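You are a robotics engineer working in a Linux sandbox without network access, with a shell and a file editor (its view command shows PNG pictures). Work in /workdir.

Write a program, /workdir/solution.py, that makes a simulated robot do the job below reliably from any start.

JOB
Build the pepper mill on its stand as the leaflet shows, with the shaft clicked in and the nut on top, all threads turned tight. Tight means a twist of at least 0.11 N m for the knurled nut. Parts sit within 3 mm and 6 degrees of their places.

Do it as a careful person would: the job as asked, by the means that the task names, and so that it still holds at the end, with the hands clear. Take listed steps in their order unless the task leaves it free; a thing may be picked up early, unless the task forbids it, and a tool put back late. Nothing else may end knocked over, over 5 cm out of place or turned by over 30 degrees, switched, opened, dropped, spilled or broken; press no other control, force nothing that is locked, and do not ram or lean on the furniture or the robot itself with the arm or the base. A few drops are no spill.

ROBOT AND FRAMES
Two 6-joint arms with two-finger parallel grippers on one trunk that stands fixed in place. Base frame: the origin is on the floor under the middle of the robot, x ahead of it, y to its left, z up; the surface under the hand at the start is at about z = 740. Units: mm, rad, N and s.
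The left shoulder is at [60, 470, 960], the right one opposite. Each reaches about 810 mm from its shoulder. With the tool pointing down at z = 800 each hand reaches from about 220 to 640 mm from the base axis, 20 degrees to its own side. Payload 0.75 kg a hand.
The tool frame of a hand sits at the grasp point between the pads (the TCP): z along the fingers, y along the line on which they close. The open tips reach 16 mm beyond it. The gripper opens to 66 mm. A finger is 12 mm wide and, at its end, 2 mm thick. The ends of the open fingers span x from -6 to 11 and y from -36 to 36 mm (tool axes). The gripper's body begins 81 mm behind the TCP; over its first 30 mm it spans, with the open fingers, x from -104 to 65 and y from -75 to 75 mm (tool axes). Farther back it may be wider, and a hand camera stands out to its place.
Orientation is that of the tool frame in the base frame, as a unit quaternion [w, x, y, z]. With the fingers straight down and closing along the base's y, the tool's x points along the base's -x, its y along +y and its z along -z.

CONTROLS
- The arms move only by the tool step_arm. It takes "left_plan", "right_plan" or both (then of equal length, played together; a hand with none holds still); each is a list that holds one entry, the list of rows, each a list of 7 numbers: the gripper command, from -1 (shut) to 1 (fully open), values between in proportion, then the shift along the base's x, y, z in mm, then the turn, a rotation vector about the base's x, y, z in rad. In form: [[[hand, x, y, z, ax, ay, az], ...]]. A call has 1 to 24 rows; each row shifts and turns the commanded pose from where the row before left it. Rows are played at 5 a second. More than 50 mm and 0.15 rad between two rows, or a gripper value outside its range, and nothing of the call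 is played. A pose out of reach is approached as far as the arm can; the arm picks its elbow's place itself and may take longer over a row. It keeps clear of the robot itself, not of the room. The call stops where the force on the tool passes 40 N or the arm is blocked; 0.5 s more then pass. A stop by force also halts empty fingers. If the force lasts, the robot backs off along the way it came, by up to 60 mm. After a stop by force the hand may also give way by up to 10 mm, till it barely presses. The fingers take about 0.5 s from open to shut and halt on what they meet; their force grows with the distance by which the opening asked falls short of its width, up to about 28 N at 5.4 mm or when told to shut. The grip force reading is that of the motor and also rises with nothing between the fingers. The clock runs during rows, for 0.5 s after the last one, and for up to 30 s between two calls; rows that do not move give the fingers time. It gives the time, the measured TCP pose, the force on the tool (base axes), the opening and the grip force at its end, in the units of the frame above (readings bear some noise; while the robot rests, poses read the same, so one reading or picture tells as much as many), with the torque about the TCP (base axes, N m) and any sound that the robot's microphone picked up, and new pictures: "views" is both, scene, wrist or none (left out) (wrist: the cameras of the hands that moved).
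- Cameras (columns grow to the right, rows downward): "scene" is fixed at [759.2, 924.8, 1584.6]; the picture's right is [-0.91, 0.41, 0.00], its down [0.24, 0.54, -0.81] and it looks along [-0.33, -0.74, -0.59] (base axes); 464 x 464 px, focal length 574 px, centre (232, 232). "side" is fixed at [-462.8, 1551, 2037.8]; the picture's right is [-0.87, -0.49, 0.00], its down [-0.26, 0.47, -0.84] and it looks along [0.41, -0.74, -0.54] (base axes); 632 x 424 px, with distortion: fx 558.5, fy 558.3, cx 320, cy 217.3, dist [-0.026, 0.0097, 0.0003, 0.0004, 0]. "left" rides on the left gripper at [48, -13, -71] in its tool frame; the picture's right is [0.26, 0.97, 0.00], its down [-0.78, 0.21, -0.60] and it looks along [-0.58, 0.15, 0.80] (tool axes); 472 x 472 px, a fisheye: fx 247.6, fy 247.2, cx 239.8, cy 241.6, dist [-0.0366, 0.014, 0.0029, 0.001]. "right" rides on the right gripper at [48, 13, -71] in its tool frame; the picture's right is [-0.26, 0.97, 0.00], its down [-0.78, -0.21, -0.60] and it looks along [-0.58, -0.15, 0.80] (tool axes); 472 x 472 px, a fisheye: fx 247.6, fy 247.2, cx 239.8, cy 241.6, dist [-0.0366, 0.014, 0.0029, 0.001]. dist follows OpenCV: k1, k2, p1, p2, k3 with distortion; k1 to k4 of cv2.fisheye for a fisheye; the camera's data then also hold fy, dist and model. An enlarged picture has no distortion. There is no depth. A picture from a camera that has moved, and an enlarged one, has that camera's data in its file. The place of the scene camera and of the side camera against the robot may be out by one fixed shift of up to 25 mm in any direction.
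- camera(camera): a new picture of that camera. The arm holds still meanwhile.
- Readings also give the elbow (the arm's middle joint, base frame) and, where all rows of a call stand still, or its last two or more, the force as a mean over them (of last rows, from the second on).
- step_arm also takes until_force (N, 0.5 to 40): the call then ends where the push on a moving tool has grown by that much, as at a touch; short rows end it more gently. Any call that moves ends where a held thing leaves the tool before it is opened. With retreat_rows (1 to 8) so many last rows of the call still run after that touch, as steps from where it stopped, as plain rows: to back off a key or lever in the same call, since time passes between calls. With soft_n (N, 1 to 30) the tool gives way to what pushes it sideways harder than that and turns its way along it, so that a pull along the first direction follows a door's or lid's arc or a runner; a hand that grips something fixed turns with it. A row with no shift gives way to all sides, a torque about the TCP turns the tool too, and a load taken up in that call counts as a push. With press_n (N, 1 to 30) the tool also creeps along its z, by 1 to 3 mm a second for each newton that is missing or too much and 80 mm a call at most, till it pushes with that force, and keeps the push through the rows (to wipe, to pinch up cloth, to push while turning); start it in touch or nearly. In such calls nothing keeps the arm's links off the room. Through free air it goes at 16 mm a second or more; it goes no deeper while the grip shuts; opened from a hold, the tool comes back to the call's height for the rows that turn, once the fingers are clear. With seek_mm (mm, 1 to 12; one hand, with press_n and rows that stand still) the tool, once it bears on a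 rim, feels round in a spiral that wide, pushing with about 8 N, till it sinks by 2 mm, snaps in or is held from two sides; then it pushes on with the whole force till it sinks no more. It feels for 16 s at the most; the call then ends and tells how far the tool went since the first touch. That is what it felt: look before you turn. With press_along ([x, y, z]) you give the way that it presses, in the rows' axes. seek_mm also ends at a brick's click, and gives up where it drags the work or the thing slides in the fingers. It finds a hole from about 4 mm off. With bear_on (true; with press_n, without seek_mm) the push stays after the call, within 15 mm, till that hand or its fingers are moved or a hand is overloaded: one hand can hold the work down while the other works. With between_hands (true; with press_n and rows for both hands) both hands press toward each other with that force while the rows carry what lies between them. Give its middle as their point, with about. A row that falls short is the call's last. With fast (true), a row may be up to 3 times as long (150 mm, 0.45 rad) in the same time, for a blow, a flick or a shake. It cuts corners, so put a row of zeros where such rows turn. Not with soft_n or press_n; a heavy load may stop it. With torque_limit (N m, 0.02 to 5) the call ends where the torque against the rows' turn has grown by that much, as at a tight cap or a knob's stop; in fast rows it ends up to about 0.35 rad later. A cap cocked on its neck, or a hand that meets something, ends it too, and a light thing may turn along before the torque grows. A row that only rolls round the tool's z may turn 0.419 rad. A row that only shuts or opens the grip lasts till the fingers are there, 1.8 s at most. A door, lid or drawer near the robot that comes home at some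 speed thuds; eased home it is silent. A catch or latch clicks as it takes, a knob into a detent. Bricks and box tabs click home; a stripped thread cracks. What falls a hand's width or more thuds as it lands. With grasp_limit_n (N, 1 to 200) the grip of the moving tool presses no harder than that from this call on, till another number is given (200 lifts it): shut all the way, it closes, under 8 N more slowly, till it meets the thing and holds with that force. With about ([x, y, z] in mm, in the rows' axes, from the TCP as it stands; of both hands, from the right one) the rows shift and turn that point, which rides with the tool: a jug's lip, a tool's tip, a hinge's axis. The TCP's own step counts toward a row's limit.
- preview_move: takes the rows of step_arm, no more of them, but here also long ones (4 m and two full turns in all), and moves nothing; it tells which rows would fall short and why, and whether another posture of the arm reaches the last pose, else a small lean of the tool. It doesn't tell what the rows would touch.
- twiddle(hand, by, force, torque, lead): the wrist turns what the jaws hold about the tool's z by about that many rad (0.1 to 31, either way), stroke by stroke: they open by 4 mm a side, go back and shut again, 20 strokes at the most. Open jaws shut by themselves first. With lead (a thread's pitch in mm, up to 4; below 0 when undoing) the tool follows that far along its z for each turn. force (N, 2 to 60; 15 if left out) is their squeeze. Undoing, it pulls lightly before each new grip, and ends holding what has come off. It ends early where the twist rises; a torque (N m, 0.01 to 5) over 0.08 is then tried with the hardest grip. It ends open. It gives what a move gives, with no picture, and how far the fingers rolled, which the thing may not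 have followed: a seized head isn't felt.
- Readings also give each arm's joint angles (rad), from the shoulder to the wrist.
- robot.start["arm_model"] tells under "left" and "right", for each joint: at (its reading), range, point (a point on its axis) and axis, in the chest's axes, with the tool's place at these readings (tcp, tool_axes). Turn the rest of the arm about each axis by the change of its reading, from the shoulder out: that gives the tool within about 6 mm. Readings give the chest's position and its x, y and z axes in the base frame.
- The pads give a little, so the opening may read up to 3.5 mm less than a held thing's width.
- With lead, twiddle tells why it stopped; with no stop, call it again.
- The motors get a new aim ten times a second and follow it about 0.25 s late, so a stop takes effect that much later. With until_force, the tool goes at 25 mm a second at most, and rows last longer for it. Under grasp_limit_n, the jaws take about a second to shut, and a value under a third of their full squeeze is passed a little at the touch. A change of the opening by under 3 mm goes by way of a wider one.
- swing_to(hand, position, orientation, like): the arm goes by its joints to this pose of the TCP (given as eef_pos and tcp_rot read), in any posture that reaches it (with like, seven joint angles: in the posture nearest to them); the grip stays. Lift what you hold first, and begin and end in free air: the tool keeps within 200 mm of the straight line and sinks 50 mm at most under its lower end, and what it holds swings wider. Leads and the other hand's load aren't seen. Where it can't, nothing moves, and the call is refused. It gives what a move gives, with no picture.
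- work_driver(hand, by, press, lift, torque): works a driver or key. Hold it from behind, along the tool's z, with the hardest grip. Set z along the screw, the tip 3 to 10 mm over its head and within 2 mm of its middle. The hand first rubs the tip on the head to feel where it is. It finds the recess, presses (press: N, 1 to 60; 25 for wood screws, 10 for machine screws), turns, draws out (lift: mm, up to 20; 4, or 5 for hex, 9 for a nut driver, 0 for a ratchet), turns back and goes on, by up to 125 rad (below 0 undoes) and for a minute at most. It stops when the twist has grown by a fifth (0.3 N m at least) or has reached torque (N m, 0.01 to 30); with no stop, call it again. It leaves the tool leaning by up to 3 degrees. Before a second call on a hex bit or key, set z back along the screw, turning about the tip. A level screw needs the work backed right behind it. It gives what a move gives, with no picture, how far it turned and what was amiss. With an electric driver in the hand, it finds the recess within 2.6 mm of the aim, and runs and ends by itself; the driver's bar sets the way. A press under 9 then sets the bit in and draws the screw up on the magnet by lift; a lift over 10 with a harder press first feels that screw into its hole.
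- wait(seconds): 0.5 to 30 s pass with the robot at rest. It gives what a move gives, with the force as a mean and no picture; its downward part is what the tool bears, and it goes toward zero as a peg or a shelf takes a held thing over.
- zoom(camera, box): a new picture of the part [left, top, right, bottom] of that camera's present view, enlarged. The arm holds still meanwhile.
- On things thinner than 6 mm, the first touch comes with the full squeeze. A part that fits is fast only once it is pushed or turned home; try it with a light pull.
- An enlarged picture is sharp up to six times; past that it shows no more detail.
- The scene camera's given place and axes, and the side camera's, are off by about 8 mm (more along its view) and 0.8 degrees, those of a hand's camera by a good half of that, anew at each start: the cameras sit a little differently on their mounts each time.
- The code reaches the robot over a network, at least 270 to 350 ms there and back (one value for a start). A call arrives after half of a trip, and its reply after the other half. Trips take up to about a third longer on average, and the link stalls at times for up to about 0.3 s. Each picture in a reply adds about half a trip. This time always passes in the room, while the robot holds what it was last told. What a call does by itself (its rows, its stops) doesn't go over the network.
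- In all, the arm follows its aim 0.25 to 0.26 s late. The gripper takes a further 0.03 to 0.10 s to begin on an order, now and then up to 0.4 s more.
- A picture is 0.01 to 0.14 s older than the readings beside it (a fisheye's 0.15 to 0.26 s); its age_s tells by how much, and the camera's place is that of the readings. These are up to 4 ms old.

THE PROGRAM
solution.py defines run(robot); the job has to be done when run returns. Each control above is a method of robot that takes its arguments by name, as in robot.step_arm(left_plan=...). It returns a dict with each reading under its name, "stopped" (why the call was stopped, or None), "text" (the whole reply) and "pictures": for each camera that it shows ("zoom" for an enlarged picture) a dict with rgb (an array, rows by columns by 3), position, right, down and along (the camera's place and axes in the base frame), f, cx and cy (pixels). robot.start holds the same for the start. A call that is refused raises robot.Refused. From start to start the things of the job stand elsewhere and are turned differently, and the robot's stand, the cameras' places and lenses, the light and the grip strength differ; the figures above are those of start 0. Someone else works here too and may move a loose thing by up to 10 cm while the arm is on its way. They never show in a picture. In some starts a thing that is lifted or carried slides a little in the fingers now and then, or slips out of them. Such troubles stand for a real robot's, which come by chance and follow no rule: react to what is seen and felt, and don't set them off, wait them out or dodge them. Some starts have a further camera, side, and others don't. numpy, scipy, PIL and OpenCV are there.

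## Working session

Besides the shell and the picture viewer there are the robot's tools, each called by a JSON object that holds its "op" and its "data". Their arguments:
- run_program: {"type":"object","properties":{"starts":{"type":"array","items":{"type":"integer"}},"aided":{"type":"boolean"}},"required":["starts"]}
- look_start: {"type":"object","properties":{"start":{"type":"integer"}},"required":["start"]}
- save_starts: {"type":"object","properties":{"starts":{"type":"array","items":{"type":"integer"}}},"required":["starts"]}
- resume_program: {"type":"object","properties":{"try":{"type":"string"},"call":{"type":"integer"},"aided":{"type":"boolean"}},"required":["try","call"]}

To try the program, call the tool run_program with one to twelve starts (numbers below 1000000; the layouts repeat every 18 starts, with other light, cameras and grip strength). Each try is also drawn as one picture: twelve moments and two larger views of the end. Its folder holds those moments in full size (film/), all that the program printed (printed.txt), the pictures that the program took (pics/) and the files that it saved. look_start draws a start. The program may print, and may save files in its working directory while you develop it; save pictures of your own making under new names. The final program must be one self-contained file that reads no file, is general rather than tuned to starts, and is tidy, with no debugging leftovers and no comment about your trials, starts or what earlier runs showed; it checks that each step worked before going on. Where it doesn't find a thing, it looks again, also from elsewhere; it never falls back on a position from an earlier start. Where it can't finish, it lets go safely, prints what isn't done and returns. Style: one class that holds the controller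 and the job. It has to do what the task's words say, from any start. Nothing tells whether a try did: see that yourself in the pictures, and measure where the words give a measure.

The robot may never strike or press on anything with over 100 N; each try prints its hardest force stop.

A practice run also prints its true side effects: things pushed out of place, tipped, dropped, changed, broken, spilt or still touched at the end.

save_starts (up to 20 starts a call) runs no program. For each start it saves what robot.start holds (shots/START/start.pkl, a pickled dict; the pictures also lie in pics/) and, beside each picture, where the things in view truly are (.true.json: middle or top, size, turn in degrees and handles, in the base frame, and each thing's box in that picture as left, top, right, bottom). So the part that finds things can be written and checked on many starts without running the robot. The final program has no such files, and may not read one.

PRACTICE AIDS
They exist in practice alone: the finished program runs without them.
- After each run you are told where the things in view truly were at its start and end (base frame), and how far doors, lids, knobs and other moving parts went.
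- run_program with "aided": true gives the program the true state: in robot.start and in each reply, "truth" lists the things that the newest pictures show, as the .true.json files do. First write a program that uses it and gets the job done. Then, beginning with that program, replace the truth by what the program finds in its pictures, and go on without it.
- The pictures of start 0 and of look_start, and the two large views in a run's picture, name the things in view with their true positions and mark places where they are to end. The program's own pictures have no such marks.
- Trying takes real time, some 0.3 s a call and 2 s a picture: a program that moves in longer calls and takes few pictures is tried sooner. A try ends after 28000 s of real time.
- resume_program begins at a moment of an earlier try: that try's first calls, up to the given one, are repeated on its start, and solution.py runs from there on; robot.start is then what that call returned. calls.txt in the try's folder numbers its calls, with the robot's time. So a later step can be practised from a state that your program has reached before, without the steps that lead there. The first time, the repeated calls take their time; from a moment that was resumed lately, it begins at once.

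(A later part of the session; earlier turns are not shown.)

```bash
cd /workdir; cat src/c_shape.py src/d_parts.py src/f_plan.py
```

```text
# ------------------------------------------------------------------ shapes and their edges

GRAIN = 0.25
RING = np.linspace(0, 2 * np.pi, 64, endpoint=False)


# A finger's corners, from its pad outward: as the room that it needs, and as the camera sees it.
FINGER = np.array([(x, y, z) for z, *xs, thick in ((16.5, -4.5, 10, 3.5), (-62, -20, 29, 26))
                   for x in xs for y in (0, thick)])
FINGER_PLANES = np.unique(ConvexHull([(-2.3, 0, 16.3), (9.6, 0, 16.3), (-2.3, 1.8, 16.3), (9.6, 1.8, 16.3),
                                      (-19.5, 2.5, -62), (28, 11, -62), (-19.5, 32, -62), (28, 32, -62)]
                                     ).equations.round(4), axis=0)


def revolved(r, z, angle):
    return np.stack(np.broadcast_arrays(r * np.cos(angle), r * np.sin(angle), z), -1)


def square(width, z, depth=None):
    """The corners of a closed level rectangle round the axis."""
    x, y = width / 2, (depth or width) / 2
    return [(x, y, z), (-x, y, z), (-x, -y, z), (x, -y, z), (x, y, z)]


def solid(outline, wires=(), plain=(), clear=False):
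    """A turned part from its half section (r, z; counter-clockwise), with straight edges (wires) added.

    Sides of the section listed in plain hide what lies behind them but show no edge of their own.
    """
    outline = np.reshape(outline, (-1, 2)).astype(float)
    sides = np.roll(outline, -1, 0) - outline
    normals = unit(sides[:, ::-1] * [1, -1])
    sharp = (normals * np.roll(normals, 1, 0)).sum(1) < 0.82
    blended = unit(normals + np.roll(normals, 1, 0))
    skin = []
    for k, side in enumerate(sides):
        if k not in plain and max(outline[k, 0], outline[k, 0] + side[0]) > 0:
            ends = [normals[k] if sharp[n] else blended[n] for n in (k, (k + 1) % len(sides))]
            share = np.linspace(0, 1, int(np.linalg.norm(side) / np.clip(outline[:, 0].max() / 10, 0.6, 2)) + 2)[:, None]
            skin.append(np.hstack([outline[k] + share * side, unit(ends[0] * (1 - share) + ends[1] * share),
                                   k + 0 * share]))
    edges, tangents = [np.zeros((0, 3))], [np.zeros((0, 3))]
    for k, (r, z) in enumerate(outline):
        if sharp[k] and r > 0 and not {k, (k - 1) % len(sides)} & set(plain):
            around = RING[::1 if r > 9 else 2]
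            edges.append(revolved(r, z, around))
            tangents.append(revolved(1, 0, around + np.pi / 2))
    for wire in wires:
        for a, b in itertools.pairwise(np.array(wire, float)):
            count = int(np.clip(np.linalg.norm(b - a) / 1.2, 2, 40))
            edges.append(a + (b - a) * np.linspace(0.12, 0.88, count)[:, None])
            tangents.append(np.tile(unit(b - a), (count, 1)))
    radius, height = outline.max(0)
    section = np.zeros((int(height / GRAIN) + 6, int(radius / GRAIN) + 4), np.uint8)
    cv2.fillPoly(section, [np.round((outline / GRAIN + [0, 2]) * 16).astype(np.int32)], 1, shift=4)
    section = cv2.erode(section, np.ones((5, 5))).astype(bool) & (not clear)
    return SimpleNamespace(outline=outline, radius=radius, height=height, section=section, wired=len(wires) > 0,
                           skin=np.vstack(skin + [np.zeros((0, 5))]), edges=np.vstack(edges),
                           tangents=np.vstack(tangents))


def hidden_by(shape, frame, points, eye):
    """Which points the shape hides from the eye."""
    local, eye = apply(inverse(frame), points), apply(inverse(frame), eye)
    rays = unit(eye - local)
    top = (shape.height * (rays[:, 2] > 0) - local[:, 2]) / (rays[:, 2] + 1e-9)
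    flat = (rays[:, :2] ** 2).sum(1) + 1e-9
    nearest = -(local[:, :2] * rays[:, :2]).sum(1) / flat
    chord = np.sqrt(np.maximum(nearest ** 2 - ((local[:, :2] ** 2).sum(1) - shape.radius ** 2) / flat, 0))
    first = np.maximum.reduce([nearest - chord, top - shape.height / (np.abs(rays[:, 2]) + 1e-9), 0 * top + 0.6])
    last = np.maximum(np.minimum(nearest + chord, top), first)
    steps = first[:, None] + (last - first)[:, None] * np.linspace(0, 1, 28) ** 1.5
    x, y, z = (local[:, k, None] + rays[:, k, None] * steps for k in range(3))
    rows, columns = shape.section.shape
    return shape.section[np.clip(z / GRAIN + 2.5, 0, rows - 1).astype(int),
                         np.minimum(np.sqrt(x * x + y * y) / GRAIN + 0.5, columns - 1).astype(int)].any(1)


def behind_fingers(view, points):
    """Which points the fingers of the hand that took the view hide."""
    back = inverse(view["tool"])
    local, eye = apply(back, points), apply(back, view["frame"][:3, 3])
    hidden = np.zeros(local.shape[:-1], bool)
    for side in (1, -1):
        normals = FINGER_PLANES[:, :3] * [1, side, 1]
        levels = FINGER_PLANES[:, 3] - FINGER_PLANES[:, 1] * (view["opening"] / 2 + 0.5 + 0.8 * side)
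        near, far = normals @ eye + levels, local @ normals.T + levels
        cut = near / (near - far + 1e-9)
        hidden |= np.where(far < near, cut, 0).max(-1) < np.where(far >= near, cut, 1).min(-1).clip(max=1)
    return hidden


def in_picture(view, pixels, border=3):
    return ((pixels > border) & (pixels < np.array(view["rgb"].shape[1::-1]) - 1 - border)).all(-1)


def in_sight(view, points):
    """Which points the view shows, clear of the fingers and of what they hold."""
    flat = np.reshape(points, (-1, 3))
    clear = in_picture(view, project(view, flat)) & ~behind_fingers(view, flat)
    clear &= np.linalg.norm(flat - view["frame"][:3, 3], axis=1) > 45
    for shape, frame in view.get("blockers", ()):
        clear &= ~hidden_by(shape, frame, flat, view["frame"][:3, 3])
    return clear.reshape(np.shape(points)[:-1])


def free_pixels(view):
    """A mask of the pixels that show the room and not the hand."""
    rows, columns = view["rgb"].shape[:2]
    rays = bearings(view, np.dstack(np.meshgrid(np.arange(2, columns, 4), np.arange(2, rows, 4))))
    points = apply(view["frame"], rays * 300)
    free = ~behind_fingers(view, points) & (apply(inverse(view["tool"]), points)[..., 2] > 0) & (rays[..., 2] > 0.45)
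    return cv2.resize(cv2.erode(free.astype(np.uint8), np.ones((7, 7))), (columns, rows),
                      interpolation=cv2.INTER_NEAREST)


def contour(shape, eye):
    """Points where the shape's skin turns away from the eye, and their tangents, in its own frame."""
    r, z, out, up, side = shape.skin.T
    distance, bearing = np.hypot(eye[0], eye[1]) + 1e-6, np.arctan2(eye[1], eye[0])
    level = up * (eye[2] - z) - out * r
    cosine = -level / (out * distance + 1e-9)
    rows = np.flatnonzero(np.abs(cosine) < 1)
    facing = level[:, None] + out[:, None] * distance * np.cos(RING)
    k, n = np.nonzero((facing[:-1] * facing[1:] < 0) & (side[:-1] == side[1:])[:, None])
    share = (facing[k, n] / (facing[k, n] - facing[k + 1, n]))[:, None]
    spots = np.vstack([shape.skin[rows], shape.skin[rows], shape.skin[k] * (1 - share) + shape.skin[k + 1] * share])
    angles = bearing + np.r_[np.arccos(cosine[rows]), -np.arccos(cosine[rows]), RING[n]]
    points = revolved(spots[:, 0], spots[:, 1], angles)
    return points, unit(np.cross(revolved(spots[:, 2], spots[:, 3], angles), eye - points))


def visible_edges(shape, frame, view):
    """The edges that the view should show: points (base frame), their pixels and their normals there."""
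    eye = view["frame"][:3, 3]
    points, tangents = contour(shape, apply(inverse(frame), eye))
    points = apply(frame, np.vstack([points, shape.edges]))
    tangents = np.vstack([tangents, shape.tangents]) @ frame[:3, :3].T
    keep = in_sight(view, points) & (np.abs((unit(points - eye) * tangents).sum(1)) < 0.97)
    keep[keep] = ~hidden_by(shape, frame, points[keep], eye)
    points, pixels = points[keep], project(view, points[keep])
    along = unit(project(view, points + 0.05 * tangents[keep]) - pixels)
    return points, pixels, along[:, ::-1] * [1, -1]


# ------------------------------------------------------------------ fitting shapes to pictures


def redrawn(view, key, draw, factor=1.0):
    """The view with its picture changed by draw, and scaled by the factor."""
    if key not in view:
        view[key] = {k: v for k, v in view.items() if isinstance(k, str) and k not in ("slopes", "maps")}
        view[key].update({k: view[k] * factor for k in ("f", "fy", "cx", "cy") if k in view}, rgb=draw(view["rgb"]))
    return view[key]


def shrunk(view, point, size):
    """The view at about so many mm a pixel at this point."""
    factor = 2 ** (round(3 * np.log2(pixel_size(view, point) / size)) / 3)
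    return view if factor > 0.75 else redrawn(view, ("shrunk", factor), lambda rgb: cv2.resize(
        rgb, None, fx=factor, fy=factor, interpolation=cv2.INTER_AREA), factor)


def slopes_of(view):
    """The colour gradients of a view, in hundredths of what counts as a faint edge."""
    if "slopes" not in view:
        tone = cv2.GaussianBlur(np.log(view["rgb"].astype(np.float32) + 30), (0, 0), 1.0)
        slopes = [cv2.Sobel(tone, -1, n, 1 - n) for n in (1, 0)]
        faint = 2.5 * np.median(np.sqrt(sum((s * s).sum(-1) for s in slopes))) + 0.03
        view["slopes"] = [(s * (100 / faint)).astype(np.int16) for s in slopes]
    return view["slopes"]


def edge_strength(by_x, by_y, nx, ny):
    """How strongly the gradients speak for an edge with this normal; 1 for a faint one."""
    power = ((by_x * nx + by_y * ny) ** 2).sum(-1) - 2 * ((by_y * nx - by_x * ny) ** 2).sum(-1)
    return np.maximum(power, 0) / 10000


def edge_pull(view, pixels, normals, reach):
    """For each edge point, how far along its normal (pixels) the picture's edge lies, and how surely."""
    steps = np.arange(-int(2.5 * reach) - 2, int(2.5 * reach) + 3)
    spots = pixels[:, None] + steps[:, None] * normals[:, None]
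    power = edge_strength(*(sample(s, spots) for s in slopes_of(view)), *normals.T[:, :, None, None])
    before, here, after = (np.sqrt(power[:, k:power.shape[1] - 2 + k]) for k in range(3))
    peak = (here > before) & (here >= after)
    offset = steps[1:-1] + peak * (after - before) / (4 * here - 2 * before - 2 * after + 1e-6)
    weight = peak * here ** 2 / (1 + here ** 2) * np.exp(-0.5 * (offset / reach) ** 2)
    sure = weight.max(1)
    weight = weight * np.sqrt(here)
    return (weight * offset).sum(1) / (weight.sum(1) + 1e-9), sure


def pixel_size(view, point):
    return np.linalg.norm(point - view["frame"][:3, 3], axis=-1) / view["f"]


def fit(shape, frame, views, prior=None, reaches=(1.6, 1.2, 0.9, 0.7, 0.5, 0.4, 0.3, 0.3), slack=0.002):
    """Moves the frame till the shape's edges lie on those of the views, whose aim may be out by slack (rad).

    The prior gives, for a frame, its misfits in units of their tolerance. The search reaches so many mm,
    round by round. Gives the frame and the share of its edges that the views bear out.
    """
    probes = np.diag([0.05, 0.05, 0.05, 0.002, 0.002, 0.002])
    stiffness = np.repeat([1 / (slack * view["f"]) ** 2 for view in views], 2)
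    aims, shares = np.zeros(len(stiffness)), []
    for reach in reaches:
        normal, pull = np.diag(np.r_[0.01, 0.01, 0.01, 8, 8, 8, stiffness]), np.r_[np.zeros(6), -stiffness * aims]
        moves = np.array([nudged(frame, probe) for probe in probes])
        shares = []
        for n, view in enumerate(views):
            points, pixels, normals = visible_edges(shape, frame, view)
            if len(points) < 12:
                continue
            size = pixel_size(view, points.mean(0))
            offset, sure = edge_pull(view, pixels + aims[2 * n:2 * n + 2], normals, max(reach / size, 0.9))
            slope = np.zeros((len(points), len(pull)))
            moved = project(view, apply(moves @ inverse(frame), points)) - pixels
            slope[:, :6] = (moved * normals).sum(-1).T / np.diag(probes)
            slope[:, 6 + 2 * n:8 + 2 * n] = normals
            weight = sure * min(1, 60 / len(points)) / (0.2 + (0.15 / size) ** 2)
            normal += slope.T @ (slope * weight[:, None])
            pull += 1.4 * slope.T @ (weight * offset)
            shares.append(sure)
        if prior is not None:
            misfit = np.atleast_1d(prior(frame))
            slope = (np.array([np.atleast_1d(prior(move)) for move in moves]) - misfit).T / np.diag(probes)
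            normal[:6, :6] += slope.T @ slope
            pull[:6] -= slope.T @ misfit
        step = np.linalg.solve(normal, pull)
        frame, aims = nudged(frame, step[:6]), aims + step[6:]
    return frame, float(np.concatenate(shares).mean()) if shares else 0.0


def edge_maps(view):
    """For eight directions of the normal, how surely (in per cent) each pixel lies on such an edge."""
    if "maps" not in view:
        maps = []
        for angle in np.arange(8, dtype=np.float32) * np.float32(np.pi / 8):
            power = edge_strength(*slopes_of(view), np.cos(angle), np.sin(angle))
            strength = power / (0.6 + power)
            maps.append(strength - 0.8 * cv2.GaussianBlur(strength, (0, 0), 6))
        view["maps"] = np.rint(100 * np.array(maps)).astype(np.int8)
    return view["maps"]


def sweep(shape, frame, views, shifts, doubt=30):
    """How well the views bear out the shape's edges at each of these shifts of the frame.

    So many edge points (doubt) are counted as missing, so that a pose that shows more edges wins.
    """
    total, count = np.zeros(len(shifts)), 0
    for view in views:
        points, pixels, normals = visible_edges(shape, frame, view)
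        if len(points) == 0:
            continue
        middle = points.mean(0)
        moved = np.rint(project(view, middle + shifts) - project(view, middle)).astype(np.int32)
        pixels, maps = np.rint(pixels).astype(np.int32), edge_maps(view)
        layer = np.rint(np.arctan2(normals[:, 1], normals[:, 0]) * 8 / np.pi).astype(np.int32) % 8
        rows, columns = maps.shape[1:]
        start = np.unique((layer * rows + pixels[:, 1]) * columns + pixels[:, 0])
        some = start[::len(start) // 110 + 1, None]
        total += maps.take(some + (moved[:, 1] * columns + moved[:, 0]), mode="clip").mean(0) * len(start)
        count += len(start)
    return total / (count + doubt) / 100


# ------------------------------------------------------------------ the parts

TABLE = 740.0
BOARD = 10.0
SOCKET = [16.7, 5, 20.8, 5, 20.8, 0]
ROD = 5.2


def spigot(z):
    return [20.3, z, 20.3, z + 4, 19.3, z + 5, 16.7, z + 5]


SHAPES = {
    "stand": solid([0, 0, 89, 0, 89, 22, 0, 22], [square(15.2, 22), square(138.5, 22, 108.5)], (0, 1, 2), True),
    "shaft": solid([0, 0, 7, 0, 7, 10, 26, 10, 26, 14, 9, 14, 6.5, 28, 2.6, 28, 2.6, 205, 2.5, 205, 2.5, 219,
                    1.6, 220, 0, 220],
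                   [[(x, y, z), (x, y, z + 35)] for x, y, _ in square(ROD, 0)[:4] for z in range(30, 205, 35)]
                   + [square(ROD, 205)], (1, 6, 7, 8)),
    "ring": solid([9.5, 0.9, 12, 0, 13.5, 0, 16, 0.9, 16, 13.1, 13.5, 14, 12, 14, 9.5, 13.1]),
    "spring": solid([4.5, 0.5, 5.9, 0.5, 5.9, 21.3, 4.5, 21.3]),
    "foot": solid([16.7, 0, 27.8, 0, 28.2, 4, 28.2, 25, 27.4, 32, 25.7, 35, 23.7, 36] + spigot(36)),
    "band": solid(SOCKET + [26, 0, 27.3, 2.5, 27.8, 7, 27.3, 11, 25.8, 13.6] + spigot(14)),
    "waist": solid(SOCKET + [26.6, 0, 23.4, 10, 22.3, 22.5, 23.1, 35, 25.7, 45] + spigot(45)),
    "window": solid(SOCKET + [26.8, 0, 26.8, 24, 20.3, 24, 20.3, 29, 16.7, 29], clear=True),
    "shoulder": solid(SOCKET + [26.7, 0, 27.7, 5, 28.1, 10, 27.5, 18, 25.4, 26, 23.2, 29, 21.3, 30, 17.7, 30,
                                16.7, 29]),
    "bush": solid([4.1, 0, 15.6, 0, 15.6, 8, 19.5, 8, 19.5, 15.3, 18, 16, 4.1, 16]),
    "plate": solid([2.8, 0, 13, 0, 13, 3, 7, 3, 7, 11.6, 5.5, 12, 2.8, 12], [square(5.7, 12), square(5.7, 0)], (6,)),
    "head": solid([4, 5, 14, 5, 14, 0, 20, 0, 24.3, 4.5, 26.9, 12, 27.9, 19, 27.2, 27.5, 24.6, 34, 20.4, 40,
                   14, 44.3, 9, 46, 4, 46]),
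    "nut": solid([2.7, 1.2, 3.8, 0, 7, 0, 7, 3.8, 10.8, 3.8, 10.8, 12.8, 10, 13.2, 9, 16.2, 4.6, 17.6, 0, 18,
                  0, 12, 2.7, 12]),
}
# The order of the leaflet, and how high each part sits on the shaft (the shaft: on the stand).
SEATS = {"shaft": 12, "ring": 14, "spring": 28, "foot": 14, "band": 50, "waist": 64, "window": 109,
         "shoulder": 133, "bush": 155, "plate": 171, "head": 163, "nut": 209}
# The parts that fit the shaft closely, and how far over their base the bore begins.
BORES = {"spring": 0, "bush": 0, "plate": 0, "head": 12}
TIP = solid([0, 185, 2.6, 185, 2.6, 205, 2.5, 205, 2.5, 219, 1.6, 220, 0, 220],
            [[(x, y, 185), (x, y, 205)] for x, y, _ in square(ROD, 0)[:4]] + [square(ROD, 205)], (0, 1, 2))
HOLE = solid([0, 0, 11, 0, 11, 22, 0, 22], [square(15.2, 22)], (0, 1, 2), True)
# The shaft as it blocks the view.
SCREEN = solid([0, 8, 27, 8, 27, 16, 10, 16, 5.5, 32, 5.5, 222, 0, 222])
BOARD_EDGES = solid([0, 0, 175, 0, 175, BOARD, 0, BOARD], [square(300, BOARD, 180)], (0, 1, 2), True)
BLOCK_EDGES = solid([0, 0, 40, 0, 40, 12, 0, 12], [square(56, 12), square(15.2, 12)], (0, 1, 2), True)
# What stands on the works board: place, half width and height.
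BOARD_FITTINGS = ((103, 43, 28, 12), (104, -42, 2, 12), (-94, -48, 3, 12))

# Brightness, redness and blueness of each part against the table, and how widely they vary.
COLOURS = {
    "stand": (-0.27, -0.19, 0.25, 1), "shaft": (-0.05, -0.15, 0.18, 2), "ring": (0.22, -0.135, 0.16, 1),
    "spring": (-0.2, -0.1, 0.14, 1.2), "foot": (-0.52, 0.06, 0.03, 1.2), "band": (0.27, -0.04, -0.04, 1),
    "waist": (-0.55, 0.38, -0.2, 1.2), "window": (0.33, -0.07, 0.115, 1), "shoulder": (-0.45, 0.19, 0.28, 1.3),
    "bush": (-0.7, -0.155, 0.2, 1), "plate": (-0.15, 0.09, -0.72, 1.2), "head": (-0.2, 0.38, -0.2, 1),
    "nut": (0.0, -0.14, 0.18, 1.2)}
# The edge score of a good match, from afar and from near by.
GOOD_SCORES = {
    "stand": (0.5, 0.38), "shaft": (0.38, 0.38), "ring": (0.49, 0.38), "spring": (0.36, 0.25), "foot": (0.33, 0.34),
    "band": (0.36, 0.33), "waist": (0.34, 0.31), "window": (0.19, 0.22), "shoulder": (0.36, 0.3), "bush": (0.5, 0.33),
    "plate": (0.4, 0.33), "head": (0.39, 0.29), "nut": (0.39, 0.25)}

SEARCH_ORDER = ("ring", "bush", "plate", "shoulder", "head", "waist", "band", "foot", "stand", "shaft", "window",
                "nut", "spring")
# The score of a sighting that was measured from near by.
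MEASURED = 2.0


# ------------------------------------------------------------------ grips and clearance

PAD_MIDDLE = np.array([2.5, 0.0, 6.0])
# Width where the pads take each part, the height of that place, and how far the tips may reach past it.
GRIPS = {"shaft": (ROD, 0, 0), "ring": (32, 9, 7), "spring": (12, 13, 11), "foot": (56.4, 22, 13),
         "band": (55.6, 7, 5), "waist": (48, 22, 14), "window": (53.6, 16, 12), "shoulder": (56.2, 10, 8),
         "bush": (39, 14, 5), "plate": (13.8, 9, 5), "head": (56, 18, 12), "nut": (21.8, 9, 7)}
LEANS = (0, 12, 24, 34, 40, 42, 44, 46, 54, 62, 70, 80, 90, 100, 112, 124, 136, 146, 158, 170)
KEYED = ("shaft", "plate")
HOVER = 70.0


def opening_for(name):
    return {"shaft": 24.0, "spring": 23.0}.get(name, min(2 * SHAPES[name].radius + 16, MAX_OPENING))


def backed_off(tools, distance, tall):
    """The hand on its way to a grip: above it, or behind it where something tall stands there."""
    way = -UP if tall else unit(tools[..., 2, :3] * [1, 0, 1])
    out = tools.copy()
    out[..., :3, 3] += distance * (tools[..., :3, :3] @ way[..., None])[..., 0]
    return out


def hand_spheres(opening):
    """Rows of (x, y, z in the tool's frame, radius, doubt) that cover the hand."""
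    share = np.array([0, 0.05, 0.11, 0.19, 0.3, 0.45, 0.6, 0.8, 1])[:, None, None]
    finger = FINGER[:4] * (1 - share) + FINGER[4:] * share + [0, opening / 2 + 1, 0]
    finger = np.vstack([finger.reshape(-1, 3), (finger[:, 1] + finger[:, 3]) / 2])
    rail = [(x, y, -95, 16) for x in (-12, 14) for y in np.linspace(-60, 60, 5)]
    lens = [(x, y, z, 0) for x, z in ((54, -66), (65, -81), (50, -96)) for y in np.linspace(-28, 28, 9)]
    housing = [(x, y, z, 0) for x, z in ((-104, -96), (-111, -117), (-84, -102), (-65, -109), (-72, -140))
               for y in (-22, 0, 22)]
    wrist = [(0, 0, z, 42) for z in (-135, -165, -200)]
    return np.array([(x, side * y, z, 0, 1.5 - z / 33) for x, y, z in finger for side in (1, -1)]
                    + [(*sphere, 3.0) for sphere in rail + lens + housing + wrist])


def part_spheres(name, frame):
    """The same for a part at this pose in the tool's frame."""
    shape = SHAPES[name]
    r, z = shape.outline.T
    rims = revolved(r[r > 0.8 * shape.radius, None], z[r > 0.8 * shape.radius, None], RING[::8]).reshape(-1, 3)
    points = apply(frame, np.vstack([rims, revolved(0, np.linspace(0, shape.height, 12), 0)]))
    return np.hstack([points, np.tile([3.0, 2.0], (len(points), 1))])


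def part_obstacles(name, frame):
    shape = SHAPES[name]
    if name == "stand":
        return [box(frame, 70, 55, 2, shape.height)]
    if name == "shaft":
        return [box(frame, 0, 0, 3.7, shape.height), box(frame, 0, 0, 11, 30), box(frame @ shift(z=10), 0, 0, 28, 4)]
    r, z = shape.outline.T
    return [box(frame, 0, 0, shape.radius + 2, z[r > 0.85 * shape.radius].max()),
            box(frame, 0, 0, 0.8 * shape.radius, shape.height)]


def from_body(points):
    """How far points lie from the robot's own deck, its mast and the feet of its arms."""
    x, y, z = np.moveaxis(points, -1, 0)
    deck = np.hypot(np.maximum(x - 184, 0), np.maximum(z - 848, 0))
    feet = np.hypot(np.maximum(np.hypot(x - 60, np.abs(y) - 470) - 120, 0), np.maximum(z - 990, 0))
    return np.minimum(np.minimum(deck, feet), np.hypot(x + 50, y) - 100)


def grips_on(name, final):
    """The ways to hold a part, before turning about its axis: (cost, the tool's pose in the part's frame).

    For the final move the shaft is held low and steeply, so that it can be pressed home.
    """
    _, height, bite = GRIPS[name]
    ways = []
    for lean in sorted({sign * lean for lean in LEANS for sign in (1, -1)}):
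        along, across = np.cos(np.radians(lean)), max(abs(np.sin(np.radians(lean))), 0.01)
        # Rows of: cost, a height on the part's axis, and how far the tips reach past that point.
        if name == "shaft":
            places = [(z / 30 + abs(abs(lean) - 42) / 16 + 0.5 * (10.5 - depth), z, depth)
                      for z in range(47, 48 if final else 132, 14) for depth in (10.5, 6)[:2 - final]
                      if 42 <= abs(lean) <= (46 if final else 100)]
        else:
            to_tip = min(10.5 / max(abs(along), 0.01), 9.5 / across)
            places = [(6 * (1 - share), height + (to_tip - share * bite) * np.clip(1.5 * along, -1, 1), 10.5)
                      for share in (1, 0.8, 0.6)]
            depth = (SHAPES[name].radius - 1.4 - 7.5 * abs(along)) / across
            if across > 0.6 and depth < 10.5:
                other = (height + 4, depth) if name == "spring" else (height, depth - 2.5)
                places += [(6 - depth / 2, height, depth), (7 - depth / 2, *other)]
        for cost, z, depth in places:
            ways.append((cost + (6 if final else 2) * (lean < 0),
                         shift(z=z) @ hand_turn(0, lean) @ shift(-PAD_MIDDLE[0], 0, depth - FINGER[0, 2])))
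    return ways


def posture_cost(q):
    """How awkward these joint angles are; infinite where the arm cannot take them."""
    with np.errstate(invalid="ignore"):
        room = np.minimum(q - JOINT_LOW, JOINT_HIGH - q)
        cost = (np.exp((0.3 - room) / 0.1).sum(-1) * 0.3 + 3 * np.exp((0.55 - q[..., 2]) / 0.15)
                + 3 * np.exp((0.3 - np.abs(q[..., 4])) / 0.12) + 0.25 * q[..., 3] ** 2)
        return np.where(within_range(q) & (q[..., 2] > 0.42) & (np.abs(q[..., 4]) > 0.2), cost, np.inf)
```

```bash
cd /workdir; cat src/e_find.py; cat dev/t_coil.py dev/t_coil2.py
```

```text
# ------------------------------------------------------------------ finding the parts


def middle_of(shape, frame):
    return apply(frame, [0, 0, min(shape.height / 2, 25)])


def lowest(shape, frame):
    """The height of the part's lowest point; of a long part, that of its heavy end."""
    r, z = shape.outline[shape.outline[:, 1] < 60].T
    return (frame[2, 3] + z * frame[2, 2] - r * np.hypot(*frame[2, :2])).min()


def resting_poses(name):
    """Lists of the ways in which a part may rest, its middle over the origin: the likely ones first."""
    shape = SHAPES[name]

    def ways(tilts, bearings, floors, yaws=(0,)):
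        frames = []
        for tilt, bearing, floor, yaw in itertools.product(tilts, RING[::64 // bearings], floors, yaws):
            frame = spin(2, bearing) @ spin(1, np.radians(tilt)) @ spin(2, np.radians(yaw))
            frames.append(shift(*-middle_of(shape, frame)[:2], TABLE + floor - lowest(shape, frame)) @ frame)
        return frames

    if name == "stand":
        return [ways([0], 1, [0], range(0, 180, 4))]
    standing = ways([0], 1, [0, BOARD])
    if name == "shaft":
        return [standing, ways([93, 100, 108], 64, [0]) + ways([95], 64, [BOARD]) + ways([25, 50], 32, [0])]
    if name == "spring":
        return [standing, ways([90], 32, [0, BOARD])]
    slopes = np.degrees(np.arcsin(np.minimum(BOARD / shape.radius * np.array([0.6, 0.9]), 0.7)))
    return [standing + ways(slopes, 8, [0]) + ways([180], 1, [0, BOARD]),
            ways([90], 16, [0, BOARD]) + ways(180 - slopes, 8, [0])]


def at_rest(shape, frame):
    """The misfit of a part against the table or the board under it."""
    low = lowest(shape, frame) - TABLE
    return (low - BOARD * (low > BOARD / 2)) / 2.5


def level_at(height):
    """The prior for a thing that lies flat at this height."""
    return lambda frame: np.r_[(frame[2, 3] - height) / 1.5, frame[:2, 2] / 0.002]


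def near(expected, distance, angle):
    """The prior for a thing within so many mm and rad of the expected pose."""
    return lambda frame: gap(expected, frame) / np.r_[np.ones(3) * distance, np.ones(3) * angle]


def best_views(views, spot, count):
    """The views that show this spot most sharply."""
    around = spot + revolved(25, 0, RING[::16])
    views = [view for view in views if in_sight(view, around).sum() >= 3]
    return sorted(views, key=lambda view: pixel_size(view, spot))[:count]


def locate(name, spot, views, frames, within, coarse=1.4):
    """The best fit of a part near the spot, starting from these poses. Gives its score and its frame."""
    shape = SHAPES[name]
    steps = np.arange(-within, within + 0.1, coarse)
    shifts = np.array([(x, y, 0) for x in steps for y in steps if np.hypot(x, y) <= within + 0.1])
    small = [shrunk(view, spot, coarse) for view in views]
    guesses = []
    for frame in frames:
        frame = shift(spot[0], spot[1]) @ frame
        scores = sweep(shape, frame, small, shifts)
        guesses.append((scores.max(), shift(*shifts[scores.argmax()]) @ frame))
    results = []
    for _, frame in sorted(guesses, key=lambda guess: -guess[0])[:3]:
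        frame, _ = fit(shape, frame, views, lambda f: at_rest(shape, f), (1.8, 1.4, 1.0, 0.7, 0.5))
        results.append((sweep(shape, frame, views, np.zeros((1, 3)))[0], frame))
    return max(results, key=lambda result: result[0])


def evidence(shape, frame, views):
    """How much of the shape's edges the views show, each allowed a small error of its aim."""
    total = 0.0
    for view in views:
        view = shrunk(view, frame[:3, 3], 0.25)
        steps = np.arange(-2, 3) * max(pixel_size(view, frame[:3, 3]), 0.25)
        nearby = np.array([(x, y, 0) for x in steps for y in steps]) @ view["frame"][:3, :3].T
        total += sweep(shape, frame, [view], nearby, 100).max()
    return total / len(views)


def best_turn(shape, frame, views, prior):
    """Finds how a part with a square hole or rod is turned about its axis."""
    frames = [frame @ spin(2, yaw) for yaw in np.radians(np.arange(-45, 45, 7.5))]
    frames.sort(key=lambda frame: -evidence(shape, frame, views))
    frames = [fit(shape, frame, views, prior, (0.7, 0.5, 0.4, 0.3, 0.3))[0] for frame in frames[:3]]
    return max(frames, key=lambda frame: evidence(shape, frame, views))


def ball(across, up, step):
    """Shifts on a grid, so far across and so far up and down."""
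    steps = np.arange(-int(across / step), int(across / step) + 1) * step
    return np.array([(x, y, z) for x in steps for y in steps for z in np.linspace(-up, up, int(up / step * 1.3) + 1)
                     if np.hypot(x, y) <= across])


def search(shape, frames, views, shifts, size, prior, count):
    """Sweeps each pose over the views at so many mm a pixel and fits the best: (evidence, pose), best first."""
    small = [shrunk(view, middle_of(shape, frames[0]), size) for view in views]
    finer = [shrunk(view, middle_of(shape, frames[0]), size / 2) for view in views]
    guesses = []
    for frame in frames:
        scores = sweep(shape, frame, small, shifts, 150)
        guesses.append((scores.max(), shift(*shifts[scores.argmax()]) @ frame))
    fits = [fit(shape, frame, finer, prior, np.array([2, 1.5, 1.1, 0.8, 0.6, 0.5]) * size)[0]
            for _, frame in sorted(guesses, key=lambda guess: -guess[0])[:count]]
    return sorted(((evidence(shape, frame, views), frame) for frame in fits), key=lambda result: -result[0])


def refit(shape, frames, views, prior, across, up, slack=0.0004):
    """The best fit near these poses, of which the first is the expected one: its evidence and its pose."""
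    size = float(np.clip(shape.radius / 40, 0.25, 0.5))
    small = [shrunk(view, apply(frames[0], shape.outline[:, 1].max() * UP), size) for view in views]
    shifts, starts = ball(across, up, 1.6 * size), []
    for frame in frames:
        scores = sweep(shape, frame, small, shifts, 100)
        for _ in range(4):
            best = scores.argmax()
            starts.append((scores[best], shift(*shifts[best]) @ frame))
            scores[np.linalg.norm((shifts - shifts[best]) * [1, 1, 0.5], axis=1) < 1.5] = -1
    starts = frames[:1] + [frame for _, frame in sorted(starts, key=lambda start: -start[0])[:4]]
    fits = [fit(shape, frame, views, prior, np.array([3, 2.4, 1.8, 1.3, 1, 0.8, 0.7]) * size, slack)[0] for frame in starts]
    results = [(evidence(shape, frame, views), frame) for frame in fits]
    return max(results, key=lambda result: result[0] - 0.003 * (prior(result[1]) ** 2).sum())


def tipped(shape, frame, angles):
    """The pose, and the same tipped to all sides about the part's middle."""
    middle = shift(z=min(shape.height / 2, 25))
    return [frame] + [frame @ middle @ pose(turn=revolved(np.radians(angle), 0, bearing)) @ inverse(middle)
                      for angle in angles for bearing in RING[::8]]


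def measure(name, guess, views, within=14.0):
    """The pose of a resting part from close views; it lies within so many mm of the guess."""
    shape, spot = SHAPES[name], middle_of(SHAPES[name], guess)
    size = float(np.clip(shape.radius / 16, 0.6, 0.9))
    frames = [guess] + [shift(*spot[:2]) @ frame for frame in sum(resting_poses(name), [])]

    def prior(frame):
        return at_rest(shape, frame)

    results, plain = [], views
    if name == "spring":
        views = [metal_in(view, spot) for view in views]
    for attitude in range(3):
        group = [frame for frame in frames if round(lean_of(frame) / 90) == attitude]
        if group:
            _, frame = search(shape, group, views, ball(within, 4, 1.4 * size), size, prior, 6)[0]
            score, frame = search(shape, tipped(shape, frame, (6, 12)), views, ball(4, 4, size), 0.8 * size, prior, 3)[0]
            results.append((score * (1 if lean_of(frame) < 60 else 0.85), frame))
    frame = max(results, key=lambda result: result[0])[1]
    square_lean = 90 * round(lean_of(frame) / 90)
    squarely = abs(lean_of(frame) - square_lean) < (20 if name == "spring" else 2 if name == "shaft" else 5)

    def final_prior(f):
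        return np.r_[prior(f), squarely * (f[2:3, 2] if square_lean == 90 else f[:2, 2]) / 0.004]

    frame, _ = fit(shape, frame, views if square_lean == 90 else plain, final_prior, (0.8, 0.6, 0.5, 0.4, 0.3, 0.3))
    return best_turn(shape, frame, views, final_prior) if name in KEYED else frame


def tones(view, pixels):
    """Brightness, redness and blueness of pixels, against those of the table."""
    tone = np.log(sample(view["rgb"], pixels) + 8.0) - view["wood"]
    return np.stack([tone[..., 1], tone[..., 0] - tone[..., 1], tone[..., 2] - tone[..., 1]], -1)


def all_tones(view):
    return tones(view, np.dstack(np.indices(view["rgb"].shape[:2])[::-1]))


def greyness(view):
    """How surely each pixel shows grey metal and not wood."""
    tone = all_tones(view)
    return np.clip((tone[..., 2] - tone[..., 1] - 0.08) / 0.2, 0, 1) * np.clip(2 * tone[..., 0] + 1.8, 0, 1)


def metal_in(view, point):
    """The view as a mask of grey metal, with the gaps between a coil's turns filled in."""
    def draw(_):
        size = 2 * round(1.3 / pixel_size(view, point)) + 1
        grey = cv2.morphologyEx(greyness(view), cv2.MORPH_CLOSE, cv2.getStructuringElement(cv2.MORPH_ELLIPSE, (size, size)))
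        return np.dstack([80 + 50 * grey] * 3).astype(np.uint8)

    return redrawn(view, ("metal",), draw)


def colour_of(shape, frame, views):
    """The part's usual tones in the views."""
    r, z = shape.skin[:, :2].T if len(shape.skin) else (np.array([20.0, 35.0, 50.0]), np.full(3, shape.height))
    points = apply(frame, revolved(r[:, None], z[:, None], RING[::4]).reshape(-1, 3))
    found = [np.zeros((0, 3))]
    for view in views:
        seen = in_sight(view, points) & ~hidden_by(shape, frame, points, view["frame"][:3, 3])
        if seen.any():
            found.append(tones(view, project(view, points[seen])[None])[0])
    return np.median(np.vstack(found), axis=0) if len(found) > 1 else np.full(3, 9.0)


def table_tone(view, tint=None):
    """The logarithm of the table's colour in this view; the tint is that of the camera's other views."""
    spots = np.dstack(np.meshgrid(np.arange(300, 700, 6), np.arange(-700, 700, 6), TABLE)).reshape(-1, 3)
    pixels = project(view, spots[in_sight(view, spots)])
    if len(pixels) < 200:
        pixels = np.argwhere(free_pixels(view))[::20, ::-1]
    tone = np.log(sample(view["rgb"], pixels[None, :30000])[0] + 8.0)
    chroma = tone - tone[:, 1:2]
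    tint = np.median(chroma, axis=0) if tint is None else tint
    woody = np.argsort(np.abs(chroma - tint).sum(1))[:len(tone) // 4 + 1]
    return tint + np.median(tone[woody, 1])


def colour_miss(name, tone):
    *usual, doubt = COLOURS[name]
    spread = np.array([0.2, 0.03, 0.035]) + np.abs(usual) * [0, 0.15, 0.15]
    return (((tone - usual) / (spread * doubt)) ** 2).sum(-1)


def match(name, frame, views, close):
    """How much the views show this part in this pose: nearly 1 where it is, under a half where it is not."""
    shape = SHAPES[name]
    if not close:
        edges = np.mean([sweep(shape, frame, [view], ball(1.2, 0, 0.8)).max() for view in views[:1] + views])
    elif name == "spring" and lean_of(frame) > 45:
        edges = evidence(shape, frame, [metal_in(view, frame[:3, 3]) for view in views])
    else:
        edges = evidence(shape, frame, views)
    miss = colour_miss(name, colour_of(shape, frame, views))
    return min(edges / GOOD_SCORES[name][close], 1.1) - 0.3 * np.log(1 + miss / 4)


# ------------------------------------------------------------------ the map of the table

CELL = 2.0
CELLS = np.dstack(np.meshgrid(np.arange(170, 800, CELL), np.arange(-800, 800, CELL), TABLE + 5,
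                              indexing="ij"))


def cell_of(points):
    cell = np.rint((np.asarray(points)[..., :2] - CELLS[0, 0, :2]) / CELL).astype(int)
    return np.clip(cell[..., 0], 0, CELLS.shape[0] - 1), np.clip(cell[..., 1], 0, CELLS.shape[1] - 1)


def disc(radius):
    size = 2 * int(round(radius / CELL)) + 1
    return cv2.getStructuringElement(cv2.MORPH_ELLIPSE, (size, size))


def on_map(view, image):
    """An image of the view's size laid on the table; NaN where the view shows none of it."""
    pixels = project(view, CELLS)
    laid = sample(image.astype(np.float32), pixels)
    laid[~(in_picture(view, pixels) & (sample(free_pixels(view), pixels) > 0))] = np.nan
    return laid


def table_tones(views):
    """The tones of each cell of the table, as most of the views show them."""
    layers = np.sort([on_map(view, all_tones(view)) for view in views], axis=0)
    middle = np.maximum(np.isfinite(layers).sum(0, keepdims=True) - 1, 0) // 2
    return np.nan_to_num(np.take_along_axis(layers, middle, 0)[0], nan=3.0)


def box(frame, half_x, half_y, radius, height):
    """An obstacle: an upright prism on a rectangle that is rounded out by the radius."""
    corners = apply(frame, list(itertools.product(*[(-size, size) for size in (half_x + radius, half_y + radius)],
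                                                  (0, height))))
    return SimpleNamespace(back=inverse(frame), half=(half_x, half_y), radius=radius, height=height,
                           low=corners.min(0), high=corners.max(0))


def distance_to(obstacle, points):
    local = apply(obstacle.back, points)
    x, y = (np.abs(local[..., k]) - obstacle.half[k] for k in range(2))
    beside = np.hypot(np.maximum(x, 0), np.maximum(y, 0)) + np.minimum(np.maximum(x, y), 0) - obstacle.radius
    return np.maximum(beside, np.abs(local[..., 2] - obstacle.height / 2) - obstacle.height / 2)


def find_boards(tone, views):
    """The frames of the two boards, which are paler and yellower than the table."""
    pale = 4 * (-tone[..., 1] - tone[..., 2]) + tone[..., 0]
    woody = (np.abs(tone[..., 1:]).max(-1) < 0.25) & (tone[..., 0] > -0.4)
    pale = np.where(woody, np.clip(pale, -0.3, 1.0), 0).astype(np.float32)
    x, y = np.indices((201, 201)) * CELL - 100 * CELL
    yaws, scores, boards = np.radians(np.arange(0, 180, 2)), [], []
    for yaw in yaws:
        out = np.maximum(np.abs(x * np.cos(yaw) + y * np.sin(yaw)) - 150,
                         np.abs(y * np.cos(yaw) - x * np.sin(yaw)) - 90)
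        kernel = np.where(np.abs(out) < 14, -np.sign(out), 0).astype(np.float32)
        scores.append(cv2.filter2D(pale, -1, kernel, borderType=cv2.BORDER_CONSTANT))
    scores = np.array(scores)
    for _ in range(2):
        k, i, j = np.unravel_index(scores.argmax(), scores.shape)
        scores[:, np.linalg.norm(CELLS - CELLS[i, j], axis=-1) < 200] = 0
        frame = shift(*CELLS[i, j, :2], TABLE) @ spin(2, yaws[k])
        boards.append(fit(BOARD_EDGES, frame, views, level_at(TABLE), (6, 5, 4, 3, 2, 1.5, 1))[0])
    return boards


def board_obstacles(boards, views):
    """Boxes for the boards and for the fittings of the one that shows the block."""
    nearby = np.array([(x, y, 0) for x in range(-4, 5) for y in range(-4, 5)])

    def shows_block(top):
        block = top @ shift(*BOARD_FITTINGS[0][:2])
        return sweep(BLOCK_EDGES, block, best_views(views, block[:3, 3], 2), nearby).max()

    top = max((board @ shift(z=BOARD) @ spin(2, turn) for board in boards for turn in (0, np.pi)), key=shows_block)
    return ([box(board, 150, 90, 2, BOARD) for board in boards]
            + [box(top @ shift(x, y), half, half, 2, height) for x, y, half, height in BOARD_FITTINGS])


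def table_map(views):
    """The table's cells, the boards, and the middles and heights of the large things on it."""
    tone = table_tones(views)
    wood = (np.abs(tone[..., 1:]).max(-1) < 0.14) & (tone[..., 0] > -0.7)
    broad = cv2.morphologyEx(wood.astype(np.uint8), cv2.MORPH_OPEN, disc(24))
    table = cv2.fillConvexPoly(np.zeros_like(broad), cv2.convexHull(cv2.findNonZero(broad)), 1)
    boards = board_obstacles(find_boards(tone, views), views)
    other = (~wood | (tone[..., 0] > 0.33)) & (cv2.erode(table, disc(6), borderValue=1) > 0)
    other = (other & (np.minimum(*(distance_to(board, CELLS) for board in boards[:2])) > 1)).astype(np.uint8)
    large = cv2.morphologyEx(cv2.morphologyEx(other, cv2.MORPH_CLOSE, disc(6)), cv2.MORPH_OPEN, disc(14))
    count, labels, facts, _ = cv2.connectedComponentsWithStats(large)
    heights, middles = np.zeros(table.shape, np.float32), []
    for n in range(1, count):
        blob = labels == n
        if facts[n, cv2.CC_STAT_AREA] * CELL ** 2 > 6000:
            rise = 2.5 * CELL * ndimage.distance_transform_edt(blob) * blob[-12:].any()
            heights[blob] = np.minimum(45 + rise, 275)[blob]
            middles.append(CELLS[blob].mean(0))
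    return SimpleNamespace(table=table > 0, boards=boards, heights=heights, middles=middles)


def ground_levels(ground, stand):
    """The height that the hand must stay above at each cell, apart from the parts and the boards."""
    heights = ground.heights * (distance_to(box(stand @ shift(z=-50), 70, 55, 25, 100), CELLS) > 0)
    table = cv2.dilate(ground.table.astype(np.uint8), disc(20))
    return np.where(table | (CELLS[..., 0] > 330), TABLE + cv2.dilate(heights, disc(14)), TABLE - 60)


def likely_spots(views, ground):
    """Places on the table that edges run round or that are grey, the clearest first."""
    clearness = np.zeros(CELLS.shape[:2], np.float32)
    for view in views:
        by_x, by_y = (slope / np.float32(100) for slope in slopes_of(view))
        xx, xy, yy = [(a * b).sum(-1) * free_pixels(view) for a, b in ((by_x, by_x), (by_x, by_y), (by_y, by_y))]
        size = (view["frame"][2, 3] - TABLE - 20) / view["f"]
        y, x = np.indices((2 * int(32 / size) + 1,) * 2, np.float32) - int(32 / size)
        radius, angle = np.hypot(x, y) * size, 2 * np.arctan2(y, x)

        def mean_over(field, inner, outer, wave=1.0):
            ring = (radius >= inner) & (radius < outer)
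            return cv2.filter2D(field, -1, wave * ring / ring.sum(), borderType=cv2.BORDER_CONSTANT)

        power, grey = 0.25 + xx + yy, greyness(view) * free_pixels(view)
        responses = [mean_over(grey, 0, 7) - 1.5 * mean_over(grey, 14, 22),
                     mean_over(grey, 0, 20) - 1.5 * mean_over(grey, 29, 32)]
        for inner, outer, gain in ((3, 9, 0.7), (7, 20, 1.0), (15, 30, 1.4)):
            responses.append(gain * (mean_over((xx - yy) / power, inner, outer, np.cos(angle))
                                     + mean_over(2 * xy / power, inner, outer, np.sin(angle))))
        clearness = np.fmax(clearness, on_map(view, np.max(responses, axis=0)))
    clearness *= cv2.erode(ground.table.astype(np.uint8), disc(4)) & (ground.heights < 50)
    peaks = (clearness == cv2.dilate(clearness, disc(18))) & (clearness > 0.2)
    return CELLS[peaks][np.argsort(-clearness[peaks])][:45] + [0, 0, 10]


def sightings(name, spots, views, frames):
    """Matches of a part at those of the spots that show enough of its colour."""
    found = []
    patch = np.dstack(np.meshgrid(np.arange(-24, 25, 1.5), np.arange(-24, 25, 1.5), 0))
    for spot in spots:
        sharp = best_views(views, spot, 3)
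        if sharp:
            area = (colour_miss(name, tones(sharp[0], project(sharp[0], spot + patch))) < 7).sum() * 1.5 ** 2
            if area > min(0.5 * SHAPES[name].radius ** 2, 120):
                _, frame = locate(name, spot, sharp, frames, 30 if name == "shaft" else 22)
                found.append(SimpleNamespace(name=name, frame=frame, score=match(name, frame, sharp, False)))
    return [sighting for sighting in found if sighting.score > 0.2]


def covers(name, frame, spot, margin):
    """Whether the spot lies on this part, seen from above."""
    shape = SHAPES[name]
    reach = 52 if name == "stand" else shape.radius
    return np.linalg.norm((middle_of(shape, frame) - spot)[:2]) < reach + margin


def clash(first, second):
    """Whether two sightings are of one and the same thing."""
    return any(covers(a.name, a.frame, middle_of(SHAPES[b.name], b.frame), 4)
               for a, b in ((first, second), (second, first)))


def share_out(found):
    """One sighting for each part, no two of the same thing, so that they match best in all."""
    things, best = [], {}
    for sighting in sorted(found, key=lambda sighting: -sighting.score):
        k = next((k for k, thing in enumerate(things) if clash(thing, sighting)), len(things))
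        things += [sighting] * (k == len(things))
        best.setdefault((list(SHAPES).index(sighting.name), k), sighting)
    scores = np.zeros((len(SHAPES), len(things)))
    for cell, sighting in best.items():
        scores[cell] = sighting.score ** 2
    cells = zip(*linear_sum_assignment(scores, maximize=True))
    return {best[cell].name: best[cell] for cell in cells if cell in best}


def identify(names, spots, views, found):
    """Adds sightings of these parts to those found; unlikely poses are tried for those that match badly."""
    found = list(found)
    for stage in (0, 1):
        for name in names:
            sure = [s for s in share_out(found).values() if s.score > (0.72 if stage else 1.5 if name in (
                "spring", "nut") else 0.85)]
            if name not in [s.name for s in sure] and stage < len(resting_poses(name)):
                vacant = [spot for spot in spots if not any(covers(s.name, s.frame, spot, 3) for s in sure)]
                found += sightings(name, vacant, views, resting_poses(name)[stage])
    return found


from devrun import *
from prof import draw
S=pickle.load(open('/tmp/spr.pkl','rb')); sh=SHAPES['spring']
def stripes(view,point):
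    def draw(rgb):
        size=pixel_size(view,point); tone=np.log(rgb.mean(-1,dtype=np.float32)+30)
        band=cv2.GaussianBlur(tone,(0,0),0.25/size)-cv2.GaussianBlur(tone,(0,0),1.2/size)
        return band/np.sqrt(cv2.GaussianBlur(band*band,(0,0),0.8/size)+0.1**2)
    return redrawn(view,('stripes',),draw)['rgb']
def coils(frame,view,shifts,pitch,hand=1):
    eye=apply(inverse(frame),view['frame'][:3,3]); mid=middle_of(sh,frame)
    z,a=np.meshgrid(np.arange(1.2,21,0.7),np.arctan2(eye[1],eye[0])+np.linspace(-1.25,1.25,11))
    pts=apply(frame,revolved(5.2,z,a).reshape(-1,3)); wave=(np.exp(1j*(2*np.pi*z/pitch-hand*a))*np.cos(0.6*(a-a.mean()))).ravel().astype(np.complex64)
    keep=in_sight(view,pts); im=stripes(view,mid)
    px=np.rint(project(view,pts[keep])).astype(np.int32); mv=np.rint(project(view,mid+shifts)-project(view,mid)).astype(np.int32); W=im.shape[1]
    return np.abs(wave[keep]@im.take((px[:,1]*W+px[:,0])[:,None]+(mv[:,1]*W+mv[:,0]),mode='clip'))/np.abs(wave).sum()
if __name__=='__main__':
  for k in (2,3,4,9):
    V=S[k]; spot=middle_of(sh,V[0]['fit'][0][1]); fr=[shift(*spot[:2])@f for f in resting_poses('spring')[1] if f[2,3]<TABLE+9][:16]; B=ball(10,4,1.0)
    for hand in (1,-1):
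        o=[]
        for pitch in (2.5,2.6,2.7,2.8,2.9,3.0,3.1,3.2):
            o.append(max((np.sqrt(coils(f,V[0],B,pitch,hand)*coils(f,V[1],B,pitch,hand))).max() for f in fr))
        print(k,hand,np.round(o,2))
from t_coil import *
ims=[]
for k,V in enumerate(S):
    c=np.array(V[0]['truth']['mill spring']['centre']); spot=c+[3,-3,0]
    R=resting_poses('spring'); out=[]
    for fr in ([shift(*spot[:2])@f for f in R[0]],[shift(*spot[:2])@f for f in R[1]][:32]):
        B=ball(14,4,1.2); res=[]
        for f in fr:
            a,b=coils(f,V[0],B,2.95),coils(f,V[1],B,2.95); s=np.sqrt(a*b); j=s.argmax(); res.append((s[j],shift(*B[j])@f))
        s,f=max(res,key=lambda r:r[0]); B=ball(2,2,0.4); res=[]
        for g in tipped(sh,f,(3,6)):
            a,b=coils(g,V[0],B,2.95),coils(g,V[1],B,2.95); s=np.sqrt(a*b); j=s.argmax(); res.append((s[j],shift(*B[j])@g,a[j],b[j]))
        out.append(max(res,key=lambda r:r[0]))
    prior=lambda f:np.r_[at_rest(sh,f),f[:2,2]/0.01]
    e,g=search(sh,[shift(*spot[:2])@f for f in R[0]],V,ball(14,4,0.85),0.6,prior,8)[0]
    g,_=fit(sh,g,V,prior,(0.8,0.6,0.5,0.4,0.3,0.3))
    print(k,V[0]['truth']['mill spring']['tilt'],' | '.join('%.2f (%.2f %.2f) %s %.0f'%(s,a,b,(middle_of(sh,f)-c).round(1),lean_of(f)) for s,f,a,b in out),'| edge %.2f %.2f'%(evidence(sh,g,V[:1]),evidence(sh,g,V[1:2])),(middle_of(sh,g)-c).round(1))
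    if V[0]['truth']['mill spring']['tilt']>45 or k<2:
      for v in V[:2]:
        im=v['rgb'].copy(); f=out[1][1] if k>1 else g; draw(v,sh,f,im=im); p=project(v,middle_of(sh,f)); r=int(20/pixel_size(v,c)); ims.append(cv2.resize(cv2.getRectSubPix(im,(2*r,2*r),tuple(p)),(260,260)))
sheet(ims,'v/a.png',6,260)
```

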